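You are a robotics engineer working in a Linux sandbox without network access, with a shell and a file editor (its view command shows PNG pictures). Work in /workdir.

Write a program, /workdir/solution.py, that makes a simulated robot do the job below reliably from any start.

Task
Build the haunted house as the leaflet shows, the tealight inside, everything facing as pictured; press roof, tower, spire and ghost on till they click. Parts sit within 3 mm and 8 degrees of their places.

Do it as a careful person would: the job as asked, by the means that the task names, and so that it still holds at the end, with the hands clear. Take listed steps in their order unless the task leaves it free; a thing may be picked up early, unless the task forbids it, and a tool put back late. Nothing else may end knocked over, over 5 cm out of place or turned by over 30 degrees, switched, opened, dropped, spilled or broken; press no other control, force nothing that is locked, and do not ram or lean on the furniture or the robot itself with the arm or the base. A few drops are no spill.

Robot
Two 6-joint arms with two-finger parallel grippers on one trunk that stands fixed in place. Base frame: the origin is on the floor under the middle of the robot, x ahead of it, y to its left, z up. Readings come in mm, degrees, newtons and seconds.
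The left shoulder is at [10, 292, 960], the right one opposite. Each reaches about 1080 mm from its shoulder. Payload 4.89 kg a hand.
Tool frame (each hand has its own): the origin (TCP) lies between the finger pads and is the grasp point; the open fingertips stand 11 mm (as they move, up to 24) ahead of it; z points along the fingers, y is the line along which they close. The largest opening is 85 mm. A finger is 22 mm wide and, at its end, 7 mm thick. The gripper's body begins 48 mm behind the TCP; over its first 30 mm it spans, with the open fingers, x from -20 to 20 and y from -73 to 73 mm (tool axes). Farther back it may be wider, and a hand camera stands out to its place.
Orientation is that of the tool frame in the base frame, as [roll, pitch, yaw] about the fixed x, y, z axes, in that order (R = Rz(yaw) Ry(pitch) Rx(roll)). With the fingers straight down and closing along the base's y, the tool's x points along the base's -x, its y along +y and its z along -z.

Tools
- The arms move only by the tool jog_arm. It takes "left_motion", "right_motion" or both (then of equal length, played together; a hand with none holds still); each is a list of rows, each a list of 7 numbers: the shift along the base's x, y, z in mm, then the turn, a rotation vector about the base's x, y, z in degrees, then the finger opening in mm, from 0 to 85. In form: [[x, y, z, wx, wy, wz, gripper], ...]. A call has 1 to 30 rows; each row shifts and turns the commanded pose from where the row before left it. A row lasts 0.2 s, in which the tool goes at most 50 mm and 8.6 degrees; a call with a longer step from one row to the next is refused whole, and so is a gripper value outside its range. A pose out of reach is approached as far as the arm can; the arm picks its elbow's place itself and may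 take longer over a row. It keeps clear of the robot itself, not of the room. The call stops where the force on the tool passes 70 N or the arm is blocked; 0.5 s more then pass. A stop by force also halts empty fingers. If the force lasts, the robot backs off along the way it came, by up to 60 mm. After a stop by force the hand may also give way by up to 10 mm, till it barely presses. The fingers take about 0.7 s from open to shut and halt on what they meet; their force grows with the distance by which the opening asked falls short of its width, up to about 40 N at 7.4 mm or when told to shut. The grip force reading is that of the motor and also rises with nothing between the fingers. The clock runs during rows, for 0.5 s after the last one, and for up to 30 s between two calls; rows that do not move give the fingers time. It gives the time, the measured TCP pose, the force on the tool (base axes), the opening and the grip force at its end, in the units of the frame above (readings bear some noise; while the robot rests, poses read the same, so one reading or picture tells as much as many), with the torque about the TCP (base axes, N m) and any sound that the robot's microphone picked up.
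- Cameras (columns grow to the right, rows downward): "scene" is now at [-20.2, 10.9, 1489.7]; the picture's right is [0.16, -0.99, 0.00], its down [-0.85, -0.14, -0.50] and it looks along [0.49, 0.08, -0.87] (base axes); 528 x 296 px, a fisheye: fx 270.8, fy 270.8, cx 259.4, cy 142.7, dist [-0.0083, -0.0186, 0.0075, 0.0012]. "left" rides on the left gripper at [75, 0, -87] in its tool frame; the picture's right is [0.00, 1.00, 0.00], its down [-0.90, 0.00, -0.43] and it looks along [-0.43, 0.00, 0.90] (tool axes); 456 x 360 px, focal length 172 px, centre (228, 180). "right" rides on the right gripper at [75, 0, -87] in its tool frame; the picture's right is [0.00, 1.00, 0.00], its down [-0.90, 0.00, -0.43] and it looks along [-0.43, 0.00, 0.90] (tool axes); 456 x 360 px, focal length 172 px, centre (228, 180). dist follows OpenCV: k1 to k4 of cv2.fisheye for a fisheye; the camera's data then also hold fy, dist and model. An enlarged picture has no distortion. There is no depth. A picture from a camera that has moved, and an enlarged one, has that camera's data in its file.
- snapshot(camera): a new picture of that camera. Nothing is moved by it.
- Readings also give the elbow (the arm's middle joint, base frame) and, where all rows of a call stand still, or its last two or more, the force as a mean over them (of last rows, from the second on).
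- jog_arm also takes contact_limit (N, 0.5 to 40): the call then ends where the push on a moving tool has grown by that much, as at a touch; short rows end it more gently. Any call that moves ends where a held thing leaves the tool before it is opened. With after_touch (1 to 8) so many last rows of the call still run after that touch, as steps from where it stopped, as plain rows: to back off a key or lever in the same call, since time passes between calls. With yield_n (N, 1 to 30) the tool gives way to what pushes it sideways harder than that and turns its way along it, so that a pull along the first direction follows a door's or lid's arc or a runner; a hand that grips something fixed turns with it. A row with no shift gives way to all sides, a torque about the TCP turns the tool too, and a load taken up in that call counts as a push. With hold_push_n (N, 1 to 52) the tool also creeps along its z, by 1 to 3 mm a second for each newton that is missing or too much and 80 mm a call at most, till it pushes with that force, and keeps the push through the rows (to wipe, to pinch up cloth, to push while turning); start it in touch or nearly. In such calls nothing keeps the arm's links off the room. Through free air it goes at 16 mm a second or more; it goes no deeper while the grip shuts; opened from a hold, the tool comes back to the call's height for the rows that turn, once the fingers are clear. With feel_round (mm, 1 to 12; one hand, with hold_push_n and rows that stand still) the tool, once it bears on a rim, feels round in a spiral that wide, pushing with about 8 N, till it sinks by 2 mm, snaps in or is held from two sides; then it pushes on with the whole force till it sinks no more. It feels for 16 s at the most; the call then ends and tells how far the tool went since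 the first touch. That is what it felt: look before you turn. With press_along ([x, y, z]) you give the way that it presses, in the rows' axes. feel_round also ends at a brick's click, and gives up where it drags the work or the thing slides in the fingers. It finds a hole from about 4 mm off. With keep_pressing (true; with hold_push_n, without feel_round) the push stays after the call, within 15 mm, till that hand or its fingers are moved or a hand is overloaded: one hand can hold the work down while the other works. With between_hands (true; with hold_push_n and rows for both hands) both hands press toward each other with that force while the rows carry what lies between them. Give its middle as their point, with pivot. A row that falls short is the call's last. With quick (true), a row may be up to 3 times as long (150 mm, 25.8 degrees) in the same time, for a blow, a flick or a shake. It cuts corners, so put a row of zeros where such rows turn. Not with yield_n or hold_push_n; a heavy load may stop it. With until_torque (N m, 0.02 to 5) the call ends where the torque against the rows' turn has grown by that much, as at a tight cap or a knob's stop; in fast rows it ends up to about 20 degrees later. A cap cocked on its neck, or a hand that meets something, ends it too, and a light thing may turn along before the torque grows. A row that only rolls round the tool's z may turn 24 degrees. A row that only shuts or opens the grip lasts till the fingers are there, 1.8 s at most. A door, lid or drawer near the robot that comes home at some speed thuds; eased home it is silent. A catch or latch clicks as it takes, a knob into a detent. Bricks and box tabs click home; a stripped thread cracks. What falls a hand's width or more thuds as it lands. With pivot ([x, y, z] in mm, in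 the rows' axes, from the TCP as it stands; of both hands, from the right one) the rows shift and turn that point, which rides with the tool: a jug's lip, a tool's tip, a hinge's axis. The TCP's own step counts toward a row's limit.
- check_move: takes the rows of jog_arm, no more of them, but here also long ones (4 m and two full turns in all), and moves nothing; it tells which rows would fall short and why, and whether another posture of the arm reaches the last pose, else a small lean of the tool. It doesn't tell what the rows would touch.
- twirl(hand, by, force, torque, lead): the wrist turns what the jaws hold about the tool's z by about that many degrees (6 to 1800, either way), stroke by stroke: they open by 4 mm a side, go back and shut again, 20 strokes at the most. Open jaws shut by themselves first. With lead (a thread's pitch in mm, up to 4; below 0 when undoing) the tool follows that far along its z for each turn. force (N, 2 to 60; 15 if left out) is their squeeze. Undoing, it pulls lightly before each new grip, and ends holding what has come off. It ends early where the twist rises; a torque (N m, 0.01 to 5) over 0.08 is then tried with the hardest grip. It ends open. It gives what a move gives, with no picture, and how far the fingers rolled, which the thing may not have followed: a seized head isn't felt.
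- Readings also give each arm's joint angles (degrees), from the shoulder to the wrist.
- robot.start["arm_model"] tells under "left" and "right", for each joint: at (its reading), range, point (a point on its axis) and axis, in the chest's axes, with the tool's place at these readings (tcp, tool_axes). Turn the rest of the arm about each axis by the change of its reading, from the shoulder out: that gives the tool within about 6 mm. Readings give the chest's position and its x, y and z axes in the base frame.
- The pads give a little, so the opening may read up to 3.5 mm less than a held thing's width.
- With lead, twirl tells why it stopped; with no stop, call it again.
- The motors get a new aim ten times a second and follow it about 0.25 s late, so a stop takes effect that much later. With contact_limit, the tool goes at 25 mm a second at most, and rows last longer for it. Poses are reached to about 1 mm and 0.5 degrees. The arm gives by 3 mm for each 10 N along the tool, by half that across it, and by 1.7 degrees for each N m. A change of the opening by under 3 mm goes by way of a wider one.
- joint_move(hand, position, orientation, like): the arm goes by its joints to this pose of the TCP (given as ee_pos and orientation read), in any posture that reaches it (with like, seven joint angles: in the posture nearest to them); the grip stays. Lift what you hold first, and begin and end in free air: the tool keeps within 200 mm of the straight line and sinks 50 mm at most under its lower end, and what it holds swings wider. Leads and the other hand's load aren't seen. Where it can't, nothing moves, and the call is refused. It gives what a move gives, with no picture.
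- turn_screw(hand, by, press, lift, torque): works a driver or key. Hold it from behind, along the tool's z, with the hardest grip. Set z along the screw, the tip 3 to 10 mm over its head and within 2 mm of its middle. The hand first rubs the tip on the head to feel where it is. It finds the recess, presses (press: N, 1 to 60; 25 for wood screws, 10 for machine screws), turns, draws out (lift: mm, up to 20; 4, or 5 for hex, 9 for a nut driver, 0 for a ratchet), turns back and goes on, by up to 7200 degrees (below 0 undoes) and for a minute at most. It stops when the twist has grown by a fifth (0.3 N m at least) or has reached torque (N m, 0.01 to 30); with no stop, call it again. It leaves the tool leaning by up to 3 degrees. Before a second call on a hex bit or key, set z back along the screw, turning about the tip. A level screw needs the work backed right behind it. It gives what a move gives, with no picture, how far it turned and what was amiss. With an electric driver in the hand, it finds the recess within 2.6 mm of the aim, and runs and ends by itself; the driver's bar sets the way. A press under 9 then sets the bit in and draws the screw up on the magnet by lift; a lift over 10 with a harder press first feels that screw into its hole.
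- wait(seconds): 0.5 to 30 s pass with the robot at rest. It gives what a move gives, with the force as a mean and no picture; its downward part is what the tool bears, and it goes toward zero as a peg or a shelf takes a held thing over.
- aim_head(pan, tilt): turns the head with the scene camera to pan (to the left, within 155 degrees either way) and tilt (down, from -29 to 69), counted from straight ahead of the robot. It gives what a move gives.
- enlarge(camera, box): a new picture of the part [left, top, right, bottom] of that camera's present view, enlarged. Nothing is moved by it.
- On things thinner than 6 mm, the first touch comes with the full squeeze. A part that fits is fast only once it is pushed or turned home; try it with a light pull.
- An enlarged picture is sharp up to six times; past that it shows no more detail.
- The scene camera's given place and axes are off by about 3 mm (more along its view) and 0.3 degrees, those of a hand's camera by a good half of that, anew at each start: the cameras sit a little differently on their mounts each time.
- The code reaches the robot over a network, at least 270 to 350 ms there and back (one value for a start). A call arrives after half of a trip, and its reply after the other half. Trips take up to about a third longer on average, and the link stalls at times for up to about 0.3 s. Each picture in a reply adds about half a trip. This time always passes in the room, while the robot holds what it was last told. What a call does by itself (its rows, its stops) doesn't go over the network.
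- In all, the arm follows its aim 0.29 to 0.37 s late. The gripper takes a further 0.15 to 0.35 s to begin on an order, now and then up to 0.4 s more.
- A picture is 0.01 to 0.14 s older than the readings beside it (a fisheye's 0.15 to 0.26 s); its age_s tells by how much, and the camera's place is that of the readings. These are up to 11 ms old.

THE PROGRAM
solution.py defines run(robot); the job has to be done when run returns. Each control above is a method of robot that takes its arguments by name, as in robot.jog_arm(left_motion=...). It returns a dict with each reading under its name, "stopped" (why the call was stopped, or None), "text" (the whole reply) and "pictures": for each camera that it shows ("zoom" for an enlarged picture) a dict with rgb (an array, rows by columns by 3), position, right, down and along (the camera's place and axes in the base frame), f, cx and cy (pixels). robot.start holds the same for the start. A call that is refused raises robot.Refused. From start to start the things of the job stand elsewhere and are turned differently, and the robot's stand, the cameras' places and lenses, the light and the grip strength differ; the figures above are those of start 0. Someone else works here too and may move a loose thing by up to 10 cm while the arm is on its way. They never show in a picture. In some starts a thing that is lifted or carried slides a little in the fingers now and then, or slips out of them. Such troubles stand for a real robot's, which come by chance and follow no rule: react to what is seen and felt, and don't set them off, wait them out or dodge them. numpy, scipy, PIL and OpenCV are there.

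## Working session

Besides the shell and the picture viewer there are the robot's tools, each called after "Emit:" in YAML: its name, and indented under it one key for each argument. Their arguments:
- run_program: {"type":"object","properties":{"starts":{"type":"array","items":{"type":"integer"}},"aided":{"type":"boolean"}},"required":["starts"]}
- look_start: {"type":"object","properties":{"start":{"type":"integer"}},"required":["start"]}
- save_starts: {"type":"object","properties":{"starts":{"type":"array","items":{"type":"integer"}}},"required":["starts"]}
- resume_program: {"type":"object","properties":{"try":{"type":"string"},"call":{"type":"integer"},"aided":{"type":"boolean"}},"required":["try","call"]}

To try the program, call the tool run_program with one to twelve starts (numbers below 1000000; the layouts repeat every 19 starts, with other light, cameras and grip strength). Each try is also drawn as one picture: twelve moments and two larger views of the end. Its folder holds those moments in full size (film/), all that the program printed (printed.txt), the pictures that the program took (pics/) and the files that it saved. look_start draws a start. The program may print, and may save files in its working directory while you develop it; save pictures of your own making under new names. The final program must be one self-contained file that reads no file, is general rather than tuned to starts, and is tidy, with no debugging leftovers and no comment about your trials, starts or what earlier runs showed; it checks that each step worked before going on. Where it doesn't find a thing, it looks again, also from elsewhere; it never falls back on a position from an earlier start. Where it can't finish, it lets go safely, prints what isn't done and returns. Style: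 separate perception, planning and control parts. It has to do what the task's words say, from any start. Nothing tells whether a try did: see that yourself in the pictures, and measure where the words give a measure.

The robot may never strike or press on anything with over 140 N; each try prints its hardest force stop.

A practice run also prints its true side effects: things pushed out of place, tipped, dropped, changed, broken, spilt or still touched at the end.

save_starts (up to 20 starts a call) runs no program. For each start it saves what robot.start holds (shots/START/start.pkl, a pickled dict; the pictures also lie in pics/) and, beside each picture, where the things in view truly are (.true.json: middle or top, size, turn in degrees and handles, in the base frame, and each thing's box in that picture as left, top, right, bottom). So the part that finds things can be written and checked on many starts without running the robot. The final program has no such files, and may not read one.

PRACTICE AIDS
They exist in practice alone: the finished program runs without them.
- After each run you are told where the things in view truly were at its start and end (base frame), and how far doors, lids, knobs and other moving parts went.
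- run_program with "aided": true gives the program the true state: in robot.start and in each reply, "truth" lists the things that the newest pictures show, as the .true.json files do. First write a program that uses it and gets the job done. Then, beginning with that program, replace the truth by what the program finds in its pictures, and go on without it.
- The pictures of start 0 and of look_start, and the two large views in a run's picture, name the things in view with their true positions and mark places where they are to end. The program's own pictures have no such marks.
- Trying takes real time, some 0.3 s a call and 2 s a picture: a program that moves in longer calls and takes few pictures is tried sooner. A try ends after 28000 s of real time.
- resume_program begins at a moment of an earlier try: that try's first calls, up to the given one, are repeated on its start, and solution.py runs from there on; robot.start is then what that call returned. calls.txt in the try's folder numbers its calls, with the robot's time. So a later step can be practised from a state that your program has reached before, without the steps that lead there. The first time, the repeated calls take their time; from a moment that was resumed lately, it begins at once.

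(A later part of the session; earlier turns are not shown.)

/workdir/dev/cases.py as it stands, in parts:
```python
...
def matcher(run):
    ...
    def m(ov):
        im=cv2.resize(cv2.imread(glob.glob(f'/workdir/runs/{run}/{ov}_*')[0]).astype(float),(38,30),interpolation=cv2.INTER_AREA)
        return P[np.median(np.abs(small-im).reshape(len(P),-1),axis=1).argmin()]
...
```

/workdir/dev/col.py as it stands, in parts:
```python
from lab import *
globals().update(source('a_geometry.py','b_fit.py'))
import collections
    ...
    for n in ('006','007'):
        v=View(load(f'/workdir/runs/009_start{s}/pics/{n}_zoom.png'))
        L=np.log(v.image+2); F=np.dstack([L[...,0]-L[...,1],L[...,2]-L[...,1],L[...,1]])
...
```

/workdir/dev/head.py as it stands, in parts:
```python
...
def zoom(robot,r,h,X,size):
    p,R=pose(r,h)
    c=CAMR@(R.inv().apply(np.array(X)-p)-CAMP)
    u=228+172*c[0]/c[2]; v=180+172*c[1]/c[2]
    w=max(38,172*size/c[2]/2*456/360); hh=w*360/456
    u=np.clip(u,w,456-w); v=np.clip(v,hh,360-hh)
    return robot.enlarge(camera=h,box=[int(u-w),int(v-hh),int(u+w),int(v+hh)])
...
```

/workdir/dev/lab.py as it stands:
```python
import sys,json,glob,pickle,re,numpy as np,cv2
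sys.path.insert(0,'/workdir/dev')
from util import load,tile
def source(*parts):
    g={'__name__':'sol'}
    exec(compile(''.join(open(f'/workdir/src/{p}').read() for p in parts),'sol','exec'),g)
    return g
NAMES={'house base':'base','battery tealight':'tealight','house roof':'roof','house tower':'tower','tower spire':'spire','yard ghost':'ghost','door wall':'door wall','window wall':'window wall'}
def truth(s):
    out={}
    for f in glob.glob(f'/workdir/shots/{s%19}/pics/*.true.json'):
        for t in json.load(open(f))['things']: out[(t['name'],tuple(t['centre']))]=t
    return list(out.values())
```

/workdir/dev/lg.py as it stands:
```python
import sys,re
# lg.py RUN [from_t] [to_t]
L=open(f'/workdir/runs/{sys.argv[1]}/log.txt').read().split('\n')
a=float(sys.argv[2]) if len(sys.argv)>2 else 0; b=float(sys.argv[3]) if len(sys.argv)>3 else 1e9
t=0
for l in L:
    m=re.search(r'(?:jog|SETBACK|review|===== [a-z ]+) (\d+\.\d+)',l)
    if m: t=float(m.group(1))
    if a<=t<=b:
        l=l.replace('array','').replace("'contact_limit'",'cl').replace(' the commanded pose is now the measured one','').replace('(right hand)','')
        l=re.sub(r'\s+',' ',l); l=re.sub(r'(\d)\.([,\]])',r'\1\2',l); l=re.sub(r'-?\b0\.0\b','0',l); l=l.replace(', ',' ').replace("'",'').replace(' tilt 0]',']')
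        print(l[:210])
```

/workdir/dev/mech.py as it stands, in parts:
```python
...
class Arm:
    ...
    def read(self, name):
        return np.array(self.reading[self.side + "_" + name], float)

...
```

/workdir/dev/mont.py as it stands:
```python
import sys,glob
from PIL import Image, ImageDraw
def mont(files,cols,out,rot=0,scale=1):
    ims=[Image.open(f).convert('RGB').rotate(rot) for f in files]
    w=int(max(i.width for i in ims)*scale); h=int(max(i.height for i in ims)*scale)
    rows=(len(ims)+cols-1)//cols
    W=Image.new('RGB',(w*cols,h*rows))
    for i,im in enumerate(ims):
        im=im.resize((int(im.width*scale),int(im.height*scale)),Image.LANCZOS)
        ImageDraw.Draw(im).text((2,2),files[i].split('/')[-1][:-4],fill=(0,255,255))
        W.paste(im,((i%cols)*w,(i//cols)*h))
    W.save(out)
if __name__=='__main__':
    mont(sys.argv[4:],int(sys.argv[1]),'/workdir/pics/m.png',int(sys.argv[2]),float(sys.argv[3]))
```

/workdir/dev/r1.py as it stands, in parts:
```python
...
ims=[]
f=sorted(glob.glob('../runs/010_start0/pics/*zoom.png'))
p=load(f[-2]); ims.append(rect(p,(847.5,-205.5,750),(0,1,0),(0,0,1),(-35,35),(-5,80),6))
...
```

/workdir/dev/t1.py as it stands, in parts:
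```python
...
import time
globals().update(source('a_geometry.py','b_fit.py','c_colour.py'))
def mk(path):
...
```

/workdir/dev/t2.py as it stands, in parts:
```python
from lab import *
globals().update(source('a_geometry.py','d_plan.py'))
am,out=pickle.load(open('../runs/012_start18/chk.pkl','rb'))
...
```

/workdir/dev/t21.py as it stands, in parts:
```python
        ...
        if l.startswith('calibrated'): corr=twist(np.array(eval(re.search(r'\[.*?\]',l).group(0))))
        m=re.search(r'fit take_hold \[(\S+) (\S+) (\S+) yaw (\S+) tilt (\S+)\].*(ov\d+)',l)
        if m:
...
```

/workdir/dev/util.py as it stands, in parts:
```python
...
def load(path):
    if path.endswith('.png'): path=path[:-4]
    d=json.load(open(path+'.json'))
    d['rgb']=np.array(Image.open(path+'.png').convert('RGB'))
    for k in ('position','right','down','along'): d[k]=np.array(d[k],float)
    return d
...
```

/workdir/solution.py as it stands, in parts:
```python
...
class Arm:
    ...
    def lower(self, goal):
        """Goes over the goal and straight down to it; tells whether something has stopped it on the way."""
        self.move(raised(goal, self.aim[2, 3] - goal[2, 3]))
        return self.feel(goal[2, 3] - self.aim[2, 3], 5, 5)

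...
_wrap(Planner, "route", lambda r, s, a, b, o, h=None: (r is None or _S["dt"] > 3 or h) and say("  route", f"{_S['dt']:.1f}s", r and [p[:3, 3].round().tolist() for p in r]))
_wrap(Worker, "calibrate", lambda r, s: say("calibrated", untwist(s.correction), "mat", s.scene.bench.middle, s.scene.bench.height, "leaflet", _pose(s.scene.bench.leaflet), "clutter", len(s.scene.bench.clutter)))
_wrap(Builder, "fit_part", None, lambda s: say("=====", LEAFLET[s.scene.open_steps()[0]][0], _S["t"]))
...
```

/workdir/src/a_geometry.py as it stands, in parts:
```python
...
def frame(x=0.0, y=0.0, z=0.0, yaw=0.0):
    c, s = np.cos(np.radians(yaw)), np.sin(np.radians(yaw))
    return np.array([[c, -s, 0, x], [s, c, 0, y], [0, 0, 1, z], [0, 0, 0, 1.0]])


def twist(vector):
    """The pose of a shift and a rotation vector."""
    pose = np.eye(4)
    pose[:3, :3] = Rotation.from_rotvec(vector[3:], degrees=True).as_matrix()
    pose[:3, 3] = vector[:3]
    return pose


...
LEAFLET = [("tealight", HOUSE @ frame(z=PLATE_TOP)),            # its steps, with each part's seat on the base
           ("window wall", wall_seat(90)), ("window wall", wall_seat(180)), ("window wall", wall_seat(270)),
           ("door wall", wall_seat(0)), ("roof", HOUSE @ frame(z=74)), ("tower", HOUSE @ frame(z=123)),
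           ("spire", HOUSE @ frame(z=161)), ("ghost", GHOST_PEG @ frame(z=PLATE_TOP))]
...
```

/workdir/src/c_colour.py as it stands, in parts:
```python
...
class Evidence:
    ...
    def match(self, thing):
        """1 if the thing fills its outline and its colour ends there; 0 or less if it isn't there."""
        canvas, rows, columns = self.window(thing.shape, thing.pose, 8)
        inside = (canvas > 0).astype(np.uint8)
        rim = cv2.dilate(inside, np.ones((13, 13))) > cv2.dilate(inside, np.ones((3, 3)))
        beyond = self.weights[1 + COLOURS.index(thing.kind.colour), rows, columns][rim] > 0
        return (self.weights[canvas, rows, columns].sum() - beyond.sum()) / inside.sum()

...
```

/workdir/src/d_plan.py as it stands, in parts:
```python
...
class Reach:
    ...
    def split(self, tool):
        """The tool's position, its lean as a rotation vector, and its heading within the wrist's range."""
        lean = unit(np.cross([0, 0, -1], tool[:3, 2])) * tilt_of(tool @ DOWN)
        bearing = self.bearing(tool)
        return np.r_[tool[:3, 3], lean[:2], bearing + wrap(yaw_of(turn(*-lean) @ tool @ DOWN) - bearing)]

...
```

Emit:
run_program:
  starts: [48,49,50,51,52,53,54,55,56]

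```text
start 48: the program ran to its end; ended at 584 s after 297 calls; force stops 0; side effects: none; picture: runs/028_start48/film.png
truly, at the start (base frame, mm): house base middle [743.0, -243.0, 780.0], turned 91.0 degrees; door wall middle [689.0, -88.0, 778.0], turned -90.0 degrees; window wall middle [734.0, -88.0, 778.0], turned -90.0 degrees; window wall middle [779.0, -88.0, 778.0], turned -90.0 degrees; window wall middle [824.0, -88.0, 778.0], turned -90.0 degrees; battery tealight middle [606.0, -92.0, 757.0], turned -116.0 degrees; house roof middle [745.0, -436.0, 768.0], turned 84.0 degrees; house tower middle [584.0, -480.0, 762.0], turned 124.0 degrees; tower spire middle [609.0, -274.0, 770.0], turned -160.0 degrees; yard ghost middle [851.0, -171.0, 761.0], turned -37.0 degrees; grinning pumpkin middle [636.0, 72.0, 755.0], turned -76.0 degrees; top hat middle [631.0, 157.0, 753.0], turned -90.0 degrees; toy candle middle [738.0, 102.0, 770.0], turned -90.0 degrees; raven middle [610.0, 234.0, 757.0], turned -102.0 degrees; picket fence middle [781.0, 64.0, 766.0], turned -90.0 degrees; picket fence middle [781.0, 140.0, 766.0], turned -90.0 degrees
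truly, at the end (base frame, mm): house base middle [742.0, -243.0, 780.0], turned 90.0 degrees; door wall middle [765.0, -267.0, 785.0], turned 90.0 degrees; window wall middle [733.0, -300.0, 785.0], turned -180.0 degrees; window wall middle [699.0, -267.0, 785.0], turned -90.0 degrees; window wall middle [732.0, -234.0, 785.0], turned -180.0 degrees; battery tealight middle [733.0, -267.0, 767.0], turned -146.0 degrees; house roof middle [732.0, -267.0, 842.0], turned -179.0 degrees; house tower middle [732.0, -267.0, 885.0], turned -179.0 degrees; tower spire middle [732.0, -267.0, 931.0], turned -175.0 degrees; yard ghost middle [772.0, -191.0, 771.0], turned 91.0 degrees; raven middle [610.0, 234.0, 757.0], turned -102.0 degrees; top hat middle [631.0, 157.0, 753.0], turned -90.0 degrees
The haunted house is built.

start 49: the program ran to its end; ended at 648 s after 334 calls; force stops 0; side effects: none; picture: runs/028_start49/film.png
truly, at the start (base frame, mm): house base middle [696.0, -256.0, 780.0], turned -91.0 degrees; door wall middle [639.0, -88.0, 778.0], turned -90.0 degrees; window wall middle [684.0, -88.0, 778.0], turned -90.0 degrees; window wall middle [729.0, -88.0, 778.0], turned -90.0 degrees; window wall middle [774.0, -88.0, 778.0], turned -90.0 degrees; battery tealight middle [837.0, -196.0, 757.0], turned 37.0 degrees; house roof middle [645.0, -410.0, 768.0], turned -176.0 degrees; house tower middle [819.0, -374.0, 762.0], turned 44.0 degrees; tower spire middle [530.0, -339.0, 770.0], turned -94.0 degrees; yard ghost middle [564.0, -35.0, 761.0], turned 125.0 degrees; grinning pumpkin middle [586.0, 72.0, 755.0], turned -76.0 degrees; top hat middle [581.0, 157.0, 753.0], turned -90.0 degrees; toy candle middle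 [688.0, 102.0, 770.0], turned -90.0 degrees; raven middle [560.0, 234.0, 757.0], turned -102.0 degrees; picket fence middle [731.0, 64.0, 766.0], turned -90.0 degrees; picket fence middle [731.0, 140.0, 766.0], turned -90.0 degrees
truly, at the end (base frame, mm): house base middle [694.0, -259.0, 780.0], turned -90.0 degrees; door wall middle [671.0, -234.0, 785.0], turned -90.0 degrees; window wall middle [704.0, -202.0, 785.0], turned 180.0 degrees; window wall middle [737.0, -235.0, 785.0], turned -90.0 degrees; window wall middle [704.0, -268.0, 785.0], turned 179.0 degrees; battery tealight middle [704.0, -235.0, 767.0], turned 22.0 degrees; house roof middle [704.0, -235.0, 842.0], turned 180.0 degrees; house tower middle [704.0, -235.0, 885.0], turned 89.0 degrees; tower spire middle [704.0, -235.0, 931.0], turned -94.0 degrees; yard ghost middle [663.0, -310.0, 771.0], turned -89.0 degrees; raven middle [560.0, 234.0, 757.0], turned -102.0 degrees; graveyard plinth middle [701.0, 307.0, 771.0], turned -90.0 degrees; top hat middle [581.0, 157.0, 753.0], turned -90.0 degrees; grinning pumpkin middle [586.0, 72.0, 755.0], turned -76.0 degrees
The haunted house is built.

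start 50: the program ran to its end; ended at 4086 s after 1589 calls; force stops 0; side effects: none; picture: runs/028_start50/film.png
truly, at the start (base frame, mm): house base middle [683.0, -296.0, 780.0], turned 100.0 degrees; door wall middle [689.0, -138.0, 778.0], turned -90.0 degrees; window wall middle [734.0, -138.0, 778.0], turned -90.0 degrees; window wall middle [779.0, -138.0, 778.0], turned -90.0 degrees; window wall middle [824.0, -138.0, 778.0], turned -90.0 degrees; battery tealight middle [747.0, -437.0, 757.0], turned 69.0 degrees; house roof middle [883.0, -232.0, 768.0], turned 91.0 degrees; house tower middle [676.0, -510.0, 762.0], turned 118.0 degrees; tower spire middle [844.0, -375.0, 770.0], turned 120.0 degrees; yard ghost middle [686.0, -580.0, 761.0], turned -105.0 degrees; grinning pumpkin middle [636.0, 22.0, 755.0], turned -76.0 degrees; top hat middle [631.0, 107.0, 753.0], turned -90.0 degrees; toy candle middle [738.0, 52.0, 770.0], turned -90.0 degrees; picket fence middle [781.0, 14.0, 766.0], turned -90.0 degrees; picket fence middle [781.0, 90.0, 766.0], turned -90.0 degrees; raven middle [610.0, 184.0, 757.0], turned -102.0 degrees
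truly, at the end (base frame, mm): house base middle [683.0, -298.0, 780.0], turned 98.0 degrees; door wall middle [710.0, -318.0, 785.0], turned 98.0 degrees; window wall middle [682.0, -355.0, 785.0], turned -172.0 degrees; window wall middle [644.0, -327.0, 785.0], turned 98.0 degrees; window wall middle [672.0, -290.0, 785.0], turned -172.0 degrees; battery tealight middle [676.0, -322.0, 767.0], turned 77.0 degrees; house roof middle [677.0, -323.0, 842.0], turned 98.0 degrees; house tower middle [677.0, -323.0, 885.0], turned -171.0 degrees; tower spire middle [952.0, -358.0, 753.0], turned 170.0 degrees; yard ghost middle [686.0, -580.0, 761.0], turned -105.0 degrees; raven middle [610.0, 184.0, 757.0], turned -102.0 degrees
Not fitted: spire, ghost. Last setback: no spire is in sight.

start 51: the program ran to its end; ended at 704 s after 348 calls; force stops 0; side effects: none; picture: runs/028_start51/film.png
truly, at the start (base frame, mm): house base middle [853.0, -283.0, 780.0], turned -5.0 degrees; door wall middle [739.0, -88.0, 778.0], turned -90.0 degrees; window wall middle [784.0, -88.0, 778.0], turned -90.0 degrees; window wall middle [829.0, -88.0, 778.0], turned -90.0 degrees; window wall middle [874.0, -88.0, 778.0], turned -90.0 degrees; battery tealight middle [614.0, -244.0, 757.0], turned 126.0 degrees; house roof middle [794.0, -460.0, 768.0], turned 179.0 degrees; house tower middle [881.0, -406.0, 762.0], turned -5.0 degrees; tower spire middle [705.0, -211.0, 770.0], turned -124.0 degrees; yard ghost middle [786.0, -173.0, 761.0], turned 76.0 degrees; top hat middle [681.0, 157.0, 753.0], turned -90.0 degrees; grinning pumpkin middle [686.0, 72.0, 755.0], turned -76.0 degrees; raven middle [660.0, 234.0, 757.0], turned -102.0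 degrees; toy candle middle [788.0, 102.0, 770.0], turned -90.0 degrees; picket fence middle [831.0, 64.0, 766.0], turned -90.0 degrees; picket fence middle [831.0, 140.0, 766.0], turned -90.0 degrees
truly, at the end (base frame, mm): house base middle [852.0, -284.0, 780.0], turned -5.0 degrees; door wall middle [825.0, -305.0, 785.0], turned 175.0 degrees; window wall middle [796.0, -269.0, 785.0], turned -95.0 degrees; window wall middle [832.0, -239.0, 785.0], turned 174.0 degrees; window wall middle [861.0, -275.0, 785.0], turned 85.0 degrees; battery tealight middle [829.0, -271.0, 767.0], turned 121.0 degrees; house roof middle [829.0, -272.0, 842.0], turned -95.0 degrees; house tower middle [829.0, -272.0, 885.0], turned -5.0 degrees; tower spire middle [829.0, -272.0, 931.0], turned -130.0 degrees; yard ghost middle [900.0, -320.0, 771.0], turned 1.0 degrees; raven middle [660.0, 234.0, 757.0], turned -102.0 degrees
The haunted house is built.

start 52: the program ran to its end; ended at 658 s after 324 calls; force stops 0; side effects: none; picture: runs/028_start52/film.png
truly, at the start (base frame, mm): house base middle [671.0, -274.0, 780.0], turned 143.0 degrees; door wall middle [639.0, -88.0, 778.0], turned -90.0 degrees; window wall middle [684.0, -88.0, 778.0], turned -90.0 degrees; window wall middle [729.0, -88.0, 778.0], turned -90.0 degrees; window wall middle [774.0, -88.0, 778.0], turned -90.0 degrees; battery tealight middle [487.0, -166.0, 757.0], turned 73.0 degrees; house roof middle [795.0, -462.0, 768.0], turned 68.0 degrees; house tower middle [590.0, -425.0, 762.0], turned 18.0 degrees; tower spire middle [515.0, -457.0, 770.0], turned 94.0 degrees; yard ghost middle [527.0, -321.0, 761.0], turned -106.0 degrees; grinning pumpkin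 middle [586.0, 72.0, 755.0], turned -76.0 degrees; toy candle middle [688.0, 102.0, 770.0], turned -90.0 degrees; top hat middle [581.0, 157.0, 753.0], turned -90.0 degrees; picket fence middle [731.0, 64.0, 766.0], turned -90.0 degrees; grave cross middle [786.0, 64.0, 779.0], turned -90.0 degrees; picket fence middle [731.0, 140.0, 766.0], turned -90.0 degrees
truly, at the end (base frame, mm): house base middle [668.0, -273.0, 780.0], turned 143.0 degrees; door wall middle [702.0, -270.0, 785.0], turned 143.0 degrees; window wall middle [708.0, -316.0, 785.0], turned -127.0 degrees; window wall middle [661.0, -323.0, 785.0], turned 143.0 degrees; window wall middle [655.0, -276.0, 785.0], turned -127.0 degrees; battery tealight middle [682.0, -296.0, 767.0], turned 6.0 degrees; house roof middle [681.0, -296.0, 842.0], turned -37.0 degrees; house tower middle [681.0, -296.0, 885.0], turned -37.0 degrees; tower spire middle [681.0, -296.0, 931.0], turned 102.0 degrees; yard ghost middle [646.0, -218.0, 771.0], turned 143.0 degrees; raven middle [560.0, 234.0, 757.0], turned -102.0 degrees; graveyard plinth middle [701.0, 307.0, 771.0], turned -90.0 degrees; top hat middle [581.0, 157.0, 753.0], turned -90.0 degrees; grinning pumpkin middle [586.0, 72.0, 755.0], turned -76.0 degrees
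The haunted house is built.

start 53: the program ran to its end; ended at 3899 s after 1379 calls; force stops 0; side effects: none; picture: runs/028_start53/film.png
truly, at the start (base frame, mm): house base middle [687.0, -264.0, 780.0], turned 70.0 degrees; door wall middle [639.0, -88.0, 778.0], turned -90.0 degrees; window wall middle [684.0, -88.0, 778.0], turned -90.0 degrees; window wall middle [729.0, -88.0, 778.0], turned -90.0 degrees; window wall middle [774.0, -88.0, 778.0], turned -90.0 degrees; battery tealight middle [738.0, -7.0, 757.0], turned 64.0 degrees; house roof middle [773.0, -443.0, 768.0], turned -174.0 degrees; house tower middle [560.0, -539.0, 762.0], turned 28.0 degrees; tower spire middle [522.0, -132.0, 770.0], turned 33.0 degrees; yard ghost middle [810.0, -273.0, 761.0], turned 117.0 degrees; grinning pumpkin middle [586.0, 72.0, 755.0], turned -76.0 degrees; top hat middle [581.0, 157.0, 753.0], turned -90.0 degrees; toy candle middle [688.0, 102.0, 770.0], turned -90.0 degrees; raven middle [560.0, 234.0, 757.0], turned -102.0 degrees; picket fence middle [731.0, 64.0, 766.0], turned -90.0 degrees; picket fence middle [731.0, 140.0, 766.0], turned -90.0 degrees
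truly, at the end (base frame, mm): house base middle [683.0, -264.0, 780.0], turned 70.0 degrees; door wall middle [696.0, -295.0, 785.0], turned -110.0 degrees; window wall middle [654.0, -314.0, 785.0], turned 159.0 degrees; window wall middle [634.0, -271.0, 785.0], turned -110.0 degrees; battery tealight middle [666.0, -283.0, 767.0], turned -30.0 degrees; house roof middle [665.0, -283.0, 842.0], turned -110.0 degrees; house tower middle [665.0, -283.0, 885.0], turned 69.0 degrees; tower spire middle [727.0, -247.0, 763.0], turned -130.0 degrees; yard ghost middle [810.0, -273.0, 761.0], turned 117.0 degrees; raven middle [560.0, 234.0, 757.0], turned -102.0 degrees; graveyard plinth middle [701.0, 307.0, 771.0], turned -90.0 degrees; top hat middle [581.0, 157.0, 753.0], turned -90.0 degrees; grinning pumpkin middle [586.0, 72.0, 755.0], turned -76.0 degrees
solution.py:796: RuntimeWarning: invalid value encountered in scalar divide
  return (self.weights[canvas, rows, columns].sum() - beyond.sum()) / inside.sum()
Not fitted: spire, ghost. Last setback: no spire is in sight.

start 54: the program ran to its end; ended at 1122 s after 491 calls; force stops 0; side effects: none; picture: runs/028_start54/film.png
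truly, at the start (base frame, mm): house base middle [704.0, -425.0, 780.0], turned -83.0 degrees; door wall middle [538.0, -188.0, 778.0], turned -90.0 degrees; window wall middle [583.0, -188.0, 778.0], turned -90.0 degrees; window wall middle [628.0, -188.0, 778.0], turned -90.0 degrees; window wall middle [673.0, -188.0, 778.0], turned -90.0 degrees; battery tealight middle [608.0, -276.0, 757.0], turned -177.0 degrees; house roof middle [563.0, -567.0, 768.0], turned -82.0 degrees; house tower middle [493.0, -367.0, 762.0], turned -101.0 degrees; tower spire middle [414.0, -607.0, 770.0], turned -31.0 degrees; yard ghost middle [512.0, -427.0, 761.0], turned 162.0 degrees; grinning pumpkin middle [486.0, -28.0, 755.0], turned -76.0 degrees; top hat middle [481.0, 57.0, 753.0], turned -90.0 degrees; toy candle middle [588.0, 2.0, 770.0], turned -90.0 degrees; raven middle [460.0, 134.0, 757.0], turned -102.0 degrees; picket fence middle [631.0, -36.0, 766.0], turned -90.0 degrees; picket fence middle [631.0, 40.0, 766.0], turned -90.0 degrees
truly, at the end (base frame, mm): house base middle [702.0, -425.0, 780.0], turned -84.0 degrees; door wall middle [677.0, -404.0, 785.0], turned 96.0 degrees; window wall middle [706.0, -368.0, 785.0], turned -175.0 degrees; window wall middle [743.0, -397.0, 785.0], turned 96.0 degrees; window wall middle [713.0, -433.0, 785.0], turned -174.0 degrees; battery tealight middle [710.0, -401.0, 767.0], turned 128.0 degrees; house roof middle [710.0, -400.0, 842.0], turned -85.0 degrees; house tower middle [710.0, -400.0, 885.0], turned -84.0 degrees; tower spire middle [710.0, -400.0, 931.0], turned -123.0 degrees; yard ghost middle [677.0, -480.0, 771.0], turned -84.0 degrees; leg bone middle [664.0, 431.0, 767.0], turned 180.0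 degrees; leg bone middle [664.0, 469.0, 767.0], turned 180.0 degrees; arm bone middle [665.0, 393.0, 768.0], turned 180.0 degrees; arm bone middle [665.0, 355.0, 768.0], turned 180.0 degrees; graveyard plinth middle [601.0, 207.0, 771.0], turned -90.0 degrees; raven middle [460.0, 134.0, 757.0], turned -102.0 degrees
The haunted house is built.

start 55: the program ran to its end; ended at 660 s after 339 calls; force stops 0; side effects: none; picture: runs/028_start55/film.png
truly, at the start (base frame, mm): house base middle [819.0, -276.0, 780.0], turned 21.0 degrees; door wall middle [689.0, -88.0, 778.0], turned -90.0 degrees; window wall middle [734.0, -88.0, 778.0], turned -90.0 degrees; window wall middle [779.0, -88.0, 778.0], turned -90.0 degrees; window wall middle [824.0, -88.0, 778.0], turned -90.0 degrees; battery tealight middle [626.0, -134.0, 757.0], turned -172.0 degrees; house roof middle [747.0, -457.0, 768.0], turned -80.0 degrees; house tower middle [654.0, -405.0, 762.0], turned -45.0 degrees; tower spire middle [621.0, -239.0, 770.0], turned 25.0 degrees; yard ghost middle [574.0, -398.0, 761.0], turned 1.0 degrees; grinning pumpkin middle [636.0, 72.0, 755.0], turned -76.0 degrees; toy candle middle [738.0, 102.0, 770.0], turned -90.0 degrees; top hat middle [631.0, 157.0, 753.0], turned -90.0 degrees; picket fence middle [781.0, 64.0, 766.0], turned -90.0 degrees; picket fence middle [781.0, 140.0, 766.0], turned -90.0 degrees; grave cross middle [836.0, 64.0, 779.0], turned -90.0 degrees
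truly, at the end (base frame, mm): house base middle [815.0, -277.0, 780.0], turned 21.0 degrees; door wall middle [801.0, -306.0, 785.0], turned -159.0 degrees; window wall middle [758.0, -287.0, 785.0], turned 111.0 degrees; window wall middle [777.0, -245.0, 785.0], turned -159.0 degrees; window wall middle [820.0, -264.0, 785.0], turned 111.0 degrees; battery tealight middle [789.0, -275.0, 767.0], turned -151.0 degrees; house roof middle [789.0, -276.0, 842.0], turned 21.0 degrees; house tower middle [789.0, -276.0, 885.0], turned 20.0 degrees; tower spire middle [789.0, -276.0, 931.0], turned 46.0 degrees; yard ghost middle [874.0, -287.0, 771.0], turned 21.0 degrees; raven middle [610.0, 234.0, 757.0], turned -102.0 degrees; top hat middle [631.0, 157.0, 753.0], turned -90.0 degrees
The haunted house is built.

start 56: the program ran to its end; ended at 774 s after 378 calls; force stops 0; side effects: none; picture: runs/028_start56/film.png
truly, at the start (base frame, mm): house base middle [437.0, -247.0, 780.0], turned -75.0 degrees; door wall middle [439.0, -88.0, 778.0], turned -90.0 degrees; window wall middle [484.0, -88.0, 778.0], turned -90.0 degrees; window wall middle [529.0, -88.0, 778.0], turned -90.0 degrees; window wall middle [574.0, -88.0, 778.0], turned -90.0 degrees; battery tealight middle [580.0, -218.0, 757.0], turned 145.0 degrees; house roof middle [522.0, -494.0, 768.0], turned 145.0 degrees; house tower middle [299.0, -322.0, 762.0], turned 109.0 degrees; tower spire middle [396.0, -7.0, 770.0], turned -34.0 degrees; yard ghost middle [363.0, -392.0, 761.0], turned 146.0 degrees; grave cross middle [586.0, 64.0, 779.0], turned -90.0 degrees; picket fence middle [531.0, 64.0, 766.0], turned -90.0 degrees; toy candle middle [488.0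, 102.0, 770.0], turned -90.0 degrees; gravestone middle [586.0, 140.0, 776.0], turned -90.0 degrees; picket fence middle [531.0, 140.0, 766.0], turned -90.0 degrees; grinning pumpkin middle [386.0, 72.0, 755.0], turned -76.0 degrees
truly, at the end (base frame, mm): house base middle [435.0, -247.0, 780.0], turned -77.0 degrees; door wall middle [407.0, -229.0, 785.0], turned 103.0 degrees; window wall middle [432.0, -189.0, 785.0], turned -167.0 degrees; window wall middle [472.0, -214.0, 785.0], turned 103.0 degrees; window wall middle [447.0, -253.0, 785.0], turned -167.0 degrees; battery tealight middle [440.0, -221.0, 767.0], turned 144.0 degrees; house roof middle [440.0, -221.0, 842.0], turned 103.0 degrees; house tower middle [440.0, -221.0, 885.0], turned 104.0 degrees; tower spire middle [440.0, -221.0, 931.0], turned -81.0 degrees; yard ghost middle [418.0, -305.0, 771.0], turned -76.0 degrees; arm bone middle [565.0, 455.0, 768.0], turned 180.0 degrees; graveyard plinth middle [501.0, 307.0, 771.0], turned -90.0 degrees; arm bone middle [565.0, 493.0, 768.0], turned 180.0 degrees; leg bone middle [564.0, 531.0, 767.0], turned -180.0 degrees; leg bone middle [564.0, 569.0, 767.0], turned 180.0 degrees; raven middle [360.0, 234.0, 757.0], turned -102.0 degrees
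The haunted house is built.
```

```bash
cd /workdir; for s in 48 49 50 51 52 53 54 55 56; do echo "== $s"; grep "SETBACK" runs/028_start$s/log.txt | cut -c1-110 | head -4; done; for s in 50 53; do echo ---- $s; python3 dev/lg.py 028_start$s | grep -v "plan seat" | awk '/===== spire/{f=1} f' | head -34 | cut -c1-170; done
```

```text
== 48
== 49
== 50
!!! SETBACK 328.7 stopped in row 7 (right hand): the held thing left the tool; the commanded pose is now the m
!!! SETBACK 442.9 the roof is not where it was
!!! SETBACK 611.3 stopped in row 8 (right hand): the held thing left the tool; the commanded pose is now the m
!!! SETBACK 683.8 stopped in row 10 (right hand): the held thing left the tool; the commanded pose is now the 
== 51
== 52
== 53
!!! SETBACK 271.6 stopped in row 7 (right hand): the held thing left the tool; the commanded pose is now the m
!!! SETBACK 340.4 the window wall is not between the fingers
!!! SETBACK 478.5 stopped in row 13 (right hand): the held thing left the tool; the commanded pose is now the 
!!! SETBACK 743.7 stopped in row 10 (right hand): the held thing left the tool; the commanded pose is now the 
== 54
!!! SETBACK 501.1 stopped in row 13 (right hand): the held thing left the tool; the commanded pose is now the 
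!!! SETBACK 844.1 no spire is in sight
== 55
== 56
!!! SETBACK 241.1 stopped in row 25 (right hand): the held thing left the tool; the commanded pose is now the 
---- 50
===== spire 590.3
 rest spire [843.9 -376.1 739.7 yaw 0] share 0.79 moved [0.54 1.68 0] 0 ov082 []
 jog 603.7 {cl: 5} [843.5 -375.4 765.7 yaw -0.2 tilt 0.1] [-0.3 0.4 -0.4] 64.8 []
 rest spire [844.2 -375.9 739.7 yaw 0] share 0.81 moved [0.29 0.13 0] 0 ov083 []
 aligned [0.64 -0.17 -0.71] [-0.1 -0.1 0.2]
 fit take_hold [844.2 -376.3 739.7 yaw 0] share 0.84 change [0 -0.34 0 0 0 0] ov084
 route 0.1s [[844.0 -376.0 929.0] [676.0 -323.0 950.0]]
!!! SETBACK 611.3 stopped in row 8 : the held thing left the tool;
 jog 613.9 {} [844.2 -376.9 876.6 yaw -0.2] [-0.3 -1.0 -0.1] 0 TOUCH [stopped in row 8 : the held thing left the tool;]
 release clicked False []
== review 621.2 [spire]
 standing base 0.85 [683.9 -298.3 739.7 yaw 97.8] 4.4s
 standing spire 0.8 [840.5 -402.8 739.7 yaw 0] 0.0s
 lying spire 0.78 [840.0 -402.9 737.1 yaw -98.4 tilt 0.5] [840.29 -403.02 769.12] 2.0s [ov085 ov086 ov087] []
 rest spire [840.0 -402.1 739.7 yaw 0] share 0.83 moved [-0.53 0.7 0] 0 ov088 []
 anywhere True [840.1 -402.0 739.7 yaw 0] share 0.84 ov089
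 rest spire [839.9 -402.1 739.9 yaw -98.4] share 0.84 moved [-0.11 -0.22 0] 0 ov090 []
 anywhere False [840.0 -402.0 739.9 yaw -98.4] share 0.84 ov091
 examined spire [836.91 -395.68 754.7] [840.1 -402.0 739.7 yaw 0]
===== spire 654.5
 rest spire [840.1 -401.8 739.7 yaw 0] share 0.83 moved [0.08 0.22 0] 0 ov092 []
 jog 672.5 {cl: 5} [839.8 -402.9 764.7 yaw 0 tilt 0.3] [0 0 -0.6] 64.3 []
 rest spire [840.1 -402.0 739.7 yaw 0] share 0.79 moved [-0.02 -0.14 0] 0 ov093 []
 aligned [0.2 -0.16 -0.01] [0 -0.2 0]
 fit take_hold [840.5 -402.4 739.7 yaw 0] share 0.78 change [0.4 -0.4 0 0 0 0] ov094
 route 0.1s [[841.0 -401.0 909.0] [677.0 -323.0 949.0]]
!!! SETBACK 683.8 stopped in row 10 : the held thing left the tool;
 jog 687.8 {} [839.5 -401.3 908.8 yaw 0 tilt 0.2] [-0.3 -0.9 -0.2] 0 TOUCH [heard: thud stopped in row 10 : the held thing left the tool;]
 release clicked False []
== review 695.4 [spire]
 standing base 0.79 [683.0 -299.6 739.7 yaw 97.6] 5.4s
 standing spire 0.77 [947.4 -347.2 739.7 yaw 0] 0.1s
 lying spire 0.6 [952.8 -344.6 757.9 yaw 55.1 tilt 161.7] [944.14 -339.57 727.48] 1.7s [ov095 ov096 ov097] []
 rest spire [951.6 -345.8 739.7 yaw 0] share 0.3 moved [4.14 1.33 0] 0 ov098 []
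---- 53
===== spire 842.9
 resync 847.1 [1.28 -0.85 -1.14] [0.1 0.05 0.15]
 rest spire [523.0 -132.0 740.0 yaw 0] share 0.81 moved [-2.57 2.4 0] 0 ov107 []
 jog 857.6 {cl: 5} [522.6 -131.6 766.8 yaw 0.3 tilt 0.2] [0.1 -0.5 0.6] 65.0 []
 rest spire [522.6 -132.0 740.0 yaw 0] share 0.88 moved [-0.32 0.02 0] 0 ov108 []
 aligned [0.08 -0.36 -0.57] [-0.2 -0.1 -0.3]
 fit take_hold [523.3 -130.4 740.0 yaw 0] share 0.82 change [0.62 1.54 0 0 0 0] ov109
 route 0.1s [[523.0 -132.0 909.0] [665.0 -283.0 950.0]]
!!! SETBACK 866.7 stopped in row 10 : the held thing left the tool;
 jog 869.7 {} [521.9 -131.2 906.5 yaw 0.3 tilt 0.4] [0.2 -1.1 0.1] 0.1 TOUCH [stopped in row 10 : the held thing left the tool;]
 release clicked False []
== review 877.1 [spire]
 standing base 0.66 [683.5 -264.2 740.0 yaw 69.3] 4.1s
 standing spire 0.71 [724.1 -237.1 740.0 yaw 0] 0.1s
 lying spire 0.53 [731.0 -233.3 764.8 yaw -79.3 tilt 93.4] [699.57 -239.32 762.9] 1.7s [ov110 ov111 ov112] []
 rest spire [723.0 -235.2 740.0 yaw 0] share 0.33 moved [-1.09 1.94 0] 0 ov113 []
 anywhere True [722.9 -235.1 740.0 yaw 0] share 0.24 ov114
 anywhere False [730.8 -233.6 764.7 yaw -80.2 tilt 92.2] share 0.29 ov115
 examined spire [717.42 -236.26 755.04] False
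 resync 933.6 [1.16 -1.04 0.9] [-0.05 -0.1 -0.05]
 standing spire 0.43 [708.8 -230.1 740.0 yaw 0] 0.1s
 lying spire 0.29 [732.0 -245.5 771.4 yaw 110.1 tilt 110.7] [702.29 -249.74 760.14] 1.2s [ov116 ov117 ov118] []
 rest spire [709.3 -233.4 740.0 yaw 0] share 0.33 moved [0.53 -3.33 0] 0 ov119 []
 anywhere True [709.1 -234.0 740.0 yaw 0] share 0.21 ov120
 anywhere False [731.0 -243.8 771.7 yaw 113.1 tilt 113.9] share 0.38 ov121
 examined spire [703.57 -316.65 755.04] False
 standing spire 0.2 [654.1 -311.7 740.0 yaw 0] 0.1s
 lying spire 0.19 [648.6 -329.5 736.2 yaw -24.7 tilt 81.3] [662.79 -301.2 740.99] 1.7s [ov122 ov123 ov124] []
 rest spire [652.8 -311.0 740.0 yaw 0] share 0.45 moved [-1.34 0.7 0] 0 ov125 []
 anywhere True [652.7 -310.7 740.0 yaw 0] share 0.5 ov126
 anywhere False [649.2 -328.6 734.7 yaw -25.3 tilt 77.1] share 0.59 ov127
 examined spire [647.89 -326.32 755.04] False
 standing base 0.6 [683.4 -263.6 740.0 yaw 69.6] 4.4s
 standing spire 0.68 [731.4 -236.2 740.0 yaw 0] 0.0sTraceback (most recent call last):
  File "/workdir/dev/lg.py", line 12, in <module>
    print(l[:210])
    ~~~~~^^^^^^^^^
BrokenPipeError: [Errno 32] Broken pipe
Traceback (most recent call last):
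  File "/workdir/dev/lg.py", line 12, in <module>
    print(l[:210])
    ~~~~~^^^^^^^^^
BrokenPipeError: [Errno 32] Broken pipe
```

```bash
cd /workdir && python3 dev/mont.py 3 180 0.9 runs/028_start50/ov09[567]*.jpg runs/028_start53/ov11[012]*.jpg runs/028_start53/ov11[678]*.jpg; grep -h "anywhere False\|lying spire" runs/028_start50/log.txt | sed -n 5,24p | cut -c1-120; python3 dev/lg.py 028_start54 2>/dev/null | grep -v "plan seat" | awk '/===== spire/{f=1} f' | grep "SETBACK\|examined\|anywhere F\|lying\|=====\|plan" | head -40 | cut -c1-130
```

```text
  lying spire 0.6 [952.8 -344.6 757.9 yaw 55.1 tilt 161.7] [944.14, -339.57, 727.48] 1.7s ['ov095', 'ov096', 'ov097'] []
  anywhere False [951.5 -343.5 757.5 yaw 55.5 tilt 162.8] share 0.28 ov100
  lying spire 0.22 [625.8 -338.0 655.5 yaw -95.5 tilt 70.5] [655.76, -341.96, 666.21] 1.5s ['ov101', 'ov102', 'ov103'] [
  anywhere False [625.5 -336.7 656.1 yaw -96.7 tilt 71.1] share 0.91 ov106
  lying spire 0.36 [698.9 -357.0 756.5 yaw 119.3 tilt 103.3] [670.97, -370.93, 749.11] 1.8s ['ov107', 'ov108', 'ov109'] 
  anywhere False [698.6 -355.6 755.4 yaw 119.5 tilt 104.4] share 0.43 ov112
  lying spire 0.34 [966.0 -348.1 746.9 yaw 69.1 tilt 78.1] [936.43, -337.72, 753.52] 1.2s ['ov113', 'ov114', 'ov115'] []
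  anywhere False [966.2 -348.1 749.6 yaw 69.4 tilt 81.0] share 0.26 ov118
  lying spire 0.33 [701.7 -355.4 761.4 yaw 119.3 tilt 101.4] [674.44, -371.01, 755.06] 1.5s ['ov119', 'ov120', 'ov121'] 
  anywhere False [702.2 -355.9 762.5 yaw 118.4 tilt 103.2] share 0.4 ov124
  lying spire 0.15 [638.9 -348.1 660.1 yaw -99.4 tilt 66.3] [667.44, -354.62, 672.98] 1.1s ['ov125', 'ov126', 'ov127'] [
  anywhere False [638.1 -349.0 660.6 yaw -98.8 tilt 66.9] share 0.64 ov130
  lying spire 0.56 [954.4 -345.0 759.8 yaw 37.1 tilt 150.5] [941.09, -336.62, 731.86] 1.6s ['ov131', 'ov132', 'ov133'] [
  anywhere False [953.4 -344.2 760.6 yaw 35.7 tilt 151.2] share 0.23 ov136
  lying spire 0.22 [669.1 -353.1 741.4 yaw -109.7 tilt 92.6] [699.5, -362.96, 739.98] 1.4s ['ov137', 'ov138', 'ov139'] [
  anywhere False [667.9 -352.9 741.4 yaw -107.9 tilt 91.5] share 0.56 ov142
  lying spire 0.14 [679.5 -366.8 735.1 yaw 40.2 tilt 122.8] [667.36, -342.74, 717.73] 1.3s ['ov143', 'ov144', 'ov145'] [
  anywhere False [677.0 -367.1 735.6 yaw 39.0 tilt 123.0] share 0.57 ov148
  lying spire 0.21 [699.5 -351.1 736.6 yaw 119.7 tilt 87.4] [671.98, -367.47, 738.03] 1.6s ['ov149', 'ov150', 'ov151'] [
  anywhere False [699.2 -350.4 735.7 yaw 119.6 tilt 84.5] share 0.51 ov154
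===== spire 474.7
!!! SETBACK 501.1 stopped in row 13 : the held thing left the tool;
 lying spire 0.51 [409.5 -691.6 760.1 yaw 3.1 tilt 108.8] [414.75 -661.74 749.79] 1.4s [ov067 ov068 ov069] []
 anywhere False [409.8 -690.7 762.5 yaw 4.2 tilt 110.5] share 0.77 ov072
 examined spire [417.78 -661.46 754.98] False
 lying spire 0.15 [736.1 -441.8 711.9 yaw -145.8 tilt 66.1] [738.09 -412.65 724.88] 1.6s [ov073 ov074 ov075] []
 anywhere False [733.8 -442.3 712.6 yaw -147.9 tilt 66.8] share 0.7 ov078
 examined spire [737.78 -451.05 754.98] False
 lying spire 0.06 [742.5 -453.5 696.3 yaw 6.4 tilt 69.7] [734.53 -424.49 707.43] 1.5s [ov079 ov080 ov081] []
 anywhere False [742.4 -453.3 696.3 yaw 7.0 tilt 69.5] share 0.68 ov084
 examined spire [694.69 -367.81 754.98] False
 lying spire 0.47 [408.3 -691.1 760.4 yaw -10.6 tilt 110.0] [413.96 -661.54 749.45] 1.7s [ov085 ov086 ov087] []
 anywhere False [409.5 -690.7 762.8 yaw -9.8 tilt 111.0] share 0.8 ov090
 examined spire [412.51 -678.49 754.98] False
 lying spire 0.21 [734.4 -433.7 741.9 yaw 115.1 tilt 84.1] [705.49 -447.04 745.13] 1.7s [ov091 ov092 ov093] []
 anywhere False [735.5 -433.4 742.3 yaw 115.4 tilt 83.8] share 0.38 ov096
 examined spire [713.87 -448.82 754.98] False
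 lying spire 0.27 [746.3 -412.7 706.8 yaw 120.6 tilt 106.0] [720.59 -429.65 697.95] 1.5s [ov097 ov098 ov099] []
 anywhere False [746.2 -413.4 706.9 yaw 120.1 tilt 106.0] share 0.36 ov102
 examined spire [763.68 -445.46 754.98] False
 lying ghost 0.19 [513.3 -423.9 740.7 yaw 4.8 tilt 6.6] [512.75 -426.18 760.87] 1.2s [ov103 ov104 ov105] []
 anywhere False [512.4 -427.9 740.7 yaw 7.6] share 0.9 ov109
 examined ghost [511.92 -423.95 754.98] [512.4 -428.0 740.0 yaw 7.5]
 lying spire 0.47 [407.8 -691.0 761.1 yaw -10.5 tilt 110.4] [414.12 -661.7 749.9] 2.0s [ov110 ov111 ov112] []
 anywhere False [409.6 -690.7 762.6 yaw -8.7 tilt 111.0] share 0.78 ov115
 examined spire [414.13 -677.61 754.98] False
 lying spire 0.19 [717.6 -441.8 746.5 yaw -18.7 tilt 129.2] [722.89 -417.52 726.29] 1.3s [ov116 ov117 ov118] []
 anywhere False [717.3 -441.4 746.5 yaw -18.8 tilt 129.3] share 0.5 ov121
 examined spire [717.17 -446.54 754.98] False
 lying spire 0.28 [747.6 -412.8 705.4 yaw 126.6 tilt 105.6] [722.31 -430.55 696.77] 1.2s [ov122 ov123 ov124] []
 anywhere False [748.4 -412.2 704.6 yaw 127.1 tilt 104.8] share 0.51 ov127
 examined spire [764.45 -444.46 754.98] False
===== spire 844.1
!!! SETBACK 844.1 no spire is in sight
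 lying spire 0.48 [408.1 -690.7 761.0 yaw -10.8 tilt 110.5] [414.5 -661.43 749.82] 1.5s [ov128 ov129 ov130] []
 anywhere False [409.5 -690.4 763.0 yaw -8.7 tilt 111.1] share 0.77 ov133
 examined spire [415.8 -674.01 754.98] [409.5 -690.4 763.0 yaw -8.7 tilt 111.1]
===== spire 892.8
 plan mat spire 1.6s (tool ([ 413 -671 771 -54 10 -100]) 47.5 64.5 to ([ 447 -512 775 14 16 -40]) tilt 35 z 754)
 plan mat spire 1.6s (tool ([ 413 -671 771 -54 9 -100]) 47.5 64.5 to ([ 447 -512 775 14 16 -40]) tilt 35 z 754)
```

View /workdir/pics/m.png

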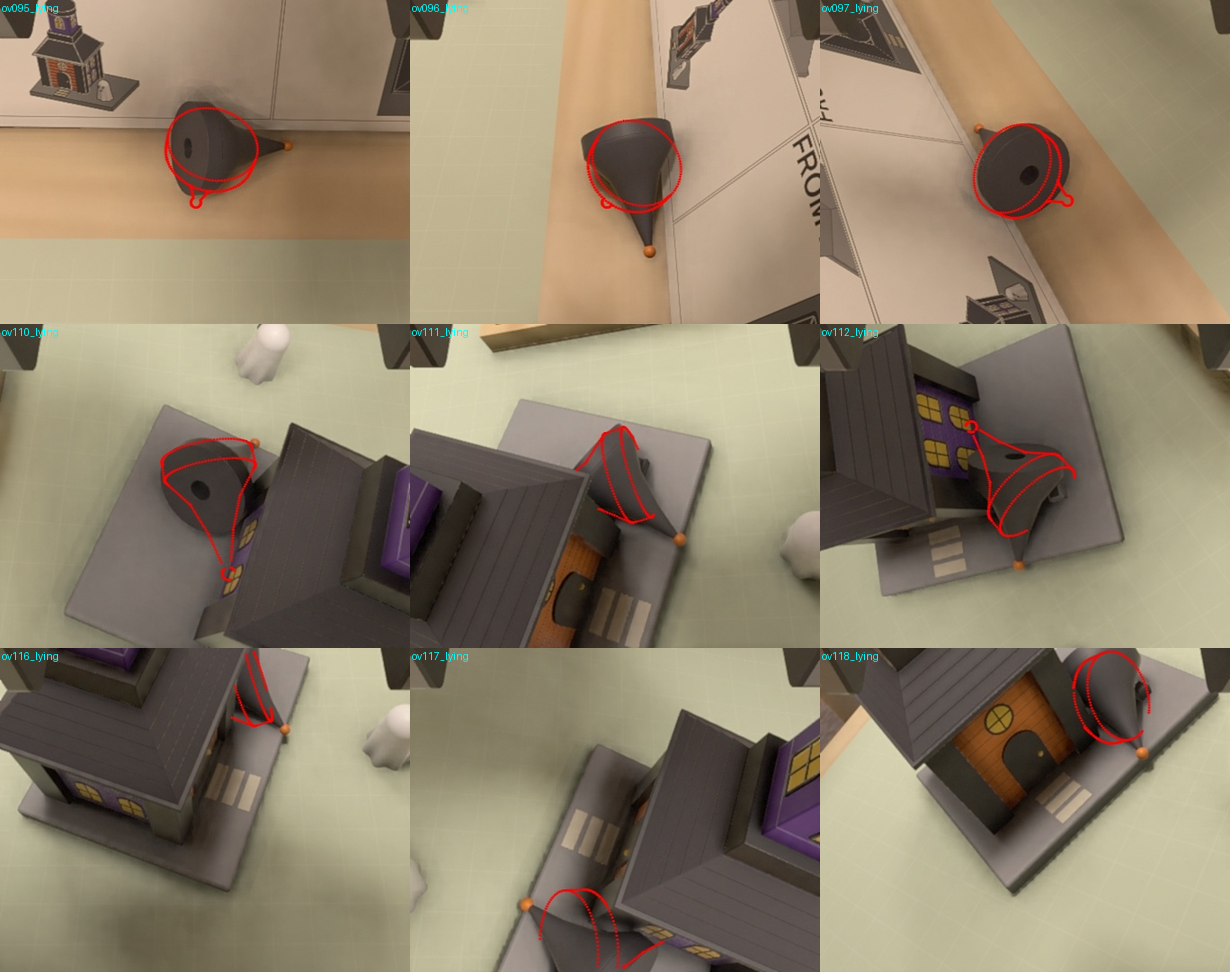

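```bash
cd /workdir && python3 - <<'E'
import glob,re,collections
c=collections.Counter(); n=0; per=[]
for r in sorted(glob.glob('runs/0*_start*')):
    k=int(r[5:8])
    if k<15 or k in (25,26): continue
    try: L=open(r+'/log.txt').read().split('\n')
    except: continue
    if 'sab' in open(r+'/solution.py').read()[-3000:].lower(): continue
    n+=1; cur=None; m=0
    for l in L:
        if l.startswith('====='): cur=' '.join(l.split()[1:-1])
        if 'SETBACK' in l and ('left the tool' in l or 'slipped' in l): c[cur]+=1; m+=1
    per.append(m)
print(n,c,collections.Counter(per))
E
cat > dev/t23.py <<'E'
# collect examine sets of a run with the scene at that time
from lab import *
G=source('a_geometry.py','b_fit.py','c_colour.py','d_plan.py'); globals().update({k:v for k,v in G.items() if k!='__name__'})
def P(s):
    x,y,z,yaw,tilt=map(float,re.search(r'\[(\S+) (\S+) (\S+) yaw (\S+) tilt (\S+)\]',s).groups()); return frame(x,y,z,yaw)
out=[]
for run in sys.argv[2:]:
    start=int(run.split('start')[1]); run='/workdir/runs/'+run; L=open(run+'/log.txt').read().split('\n')
    files=sorted(glob.glob(run+'/pics/*zoom.png'))
    small=lambda im: cv2.resize(im,(40,32),interpolation=cv2.INTER_AREA).astype(float)
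    S=np.array([small((255*(cv2.imread(f)/255.)**.7).astype(np.uint8)) for f in files])
    pic=lambda ov: files[np.abs(S-small(cv2.imread(glob.glob(f'{run}/{ov}_*')[0]))).mean((1,2,3)).argmin()]
    st={'start':start,'step':0}; cur=None; walls=0
    for l in L:
        if l.startswith('  mat'): st['cast']=eval(re.findall(r'\[.*?\]',l)[-1])
        if l.startswith('calibrated'):
            a=re.findall(r'\[.*?\]',l); st.update(corr=twist(np.array(eval(a[0]))),mat=eval(a[1]),h=float(re.search(r'\] (\S+) leaflet',l).group(1)),leaflet=P(a[2]))
        if 'rest base' in l: st['base']=P(l)
        if l.startswith('====='):
            name=' '.join(l.split()[1:-1]); st['step']=[n for n,_ in LEAFLET].index(name)+(walls if name=='window wall' else 0); seen=0
        if 'fit is_there' in l and name=='window wall': seen+=1; walls=min(2,max(walls,seen-1))
        m=re.match(r'  lying ([a-z ]+) ',l)
        if m: cur=[pic(o) for o in re.findall(r'ov\d+',l)]
        m=re.match(r'  examined ([a-z ]+) (\[.*?\]) (.*)',l)
        if m: out.append(dict(st,run=run[14:],name=m.group(1),point=np.array(eval(m.group(2))),result=m.group(3),pics=[load(f) for f in cur]))
pickle.dump(out,open(sys.argv[1],'wb')); print(len(out))
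E
cd dev; python3 t23.py /tmp/ex.pkl 028_start50 028_start53 028_start54 028_start56; ls -la /tmp/ex.pkl
```

```text
49 Counter({'window wall': 6, 'door wall': 6, 'spire': 4, 'roof': 3, 'tower': 2, 'window wall 289.0 calls': 1, 'roof 768.0 calls': 1, 'tower 912.2 calls': 1, 'ghost 705.5 calls': 1, 'ghost': 1, 'tealight': 1}) Counter({0: 35, 1: 7, 3: 4, 2: 2, 4: 1})
203
-rw-r--r-- 1 agent agent 300173551 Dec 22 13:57 /tmp/ex.pkl
```

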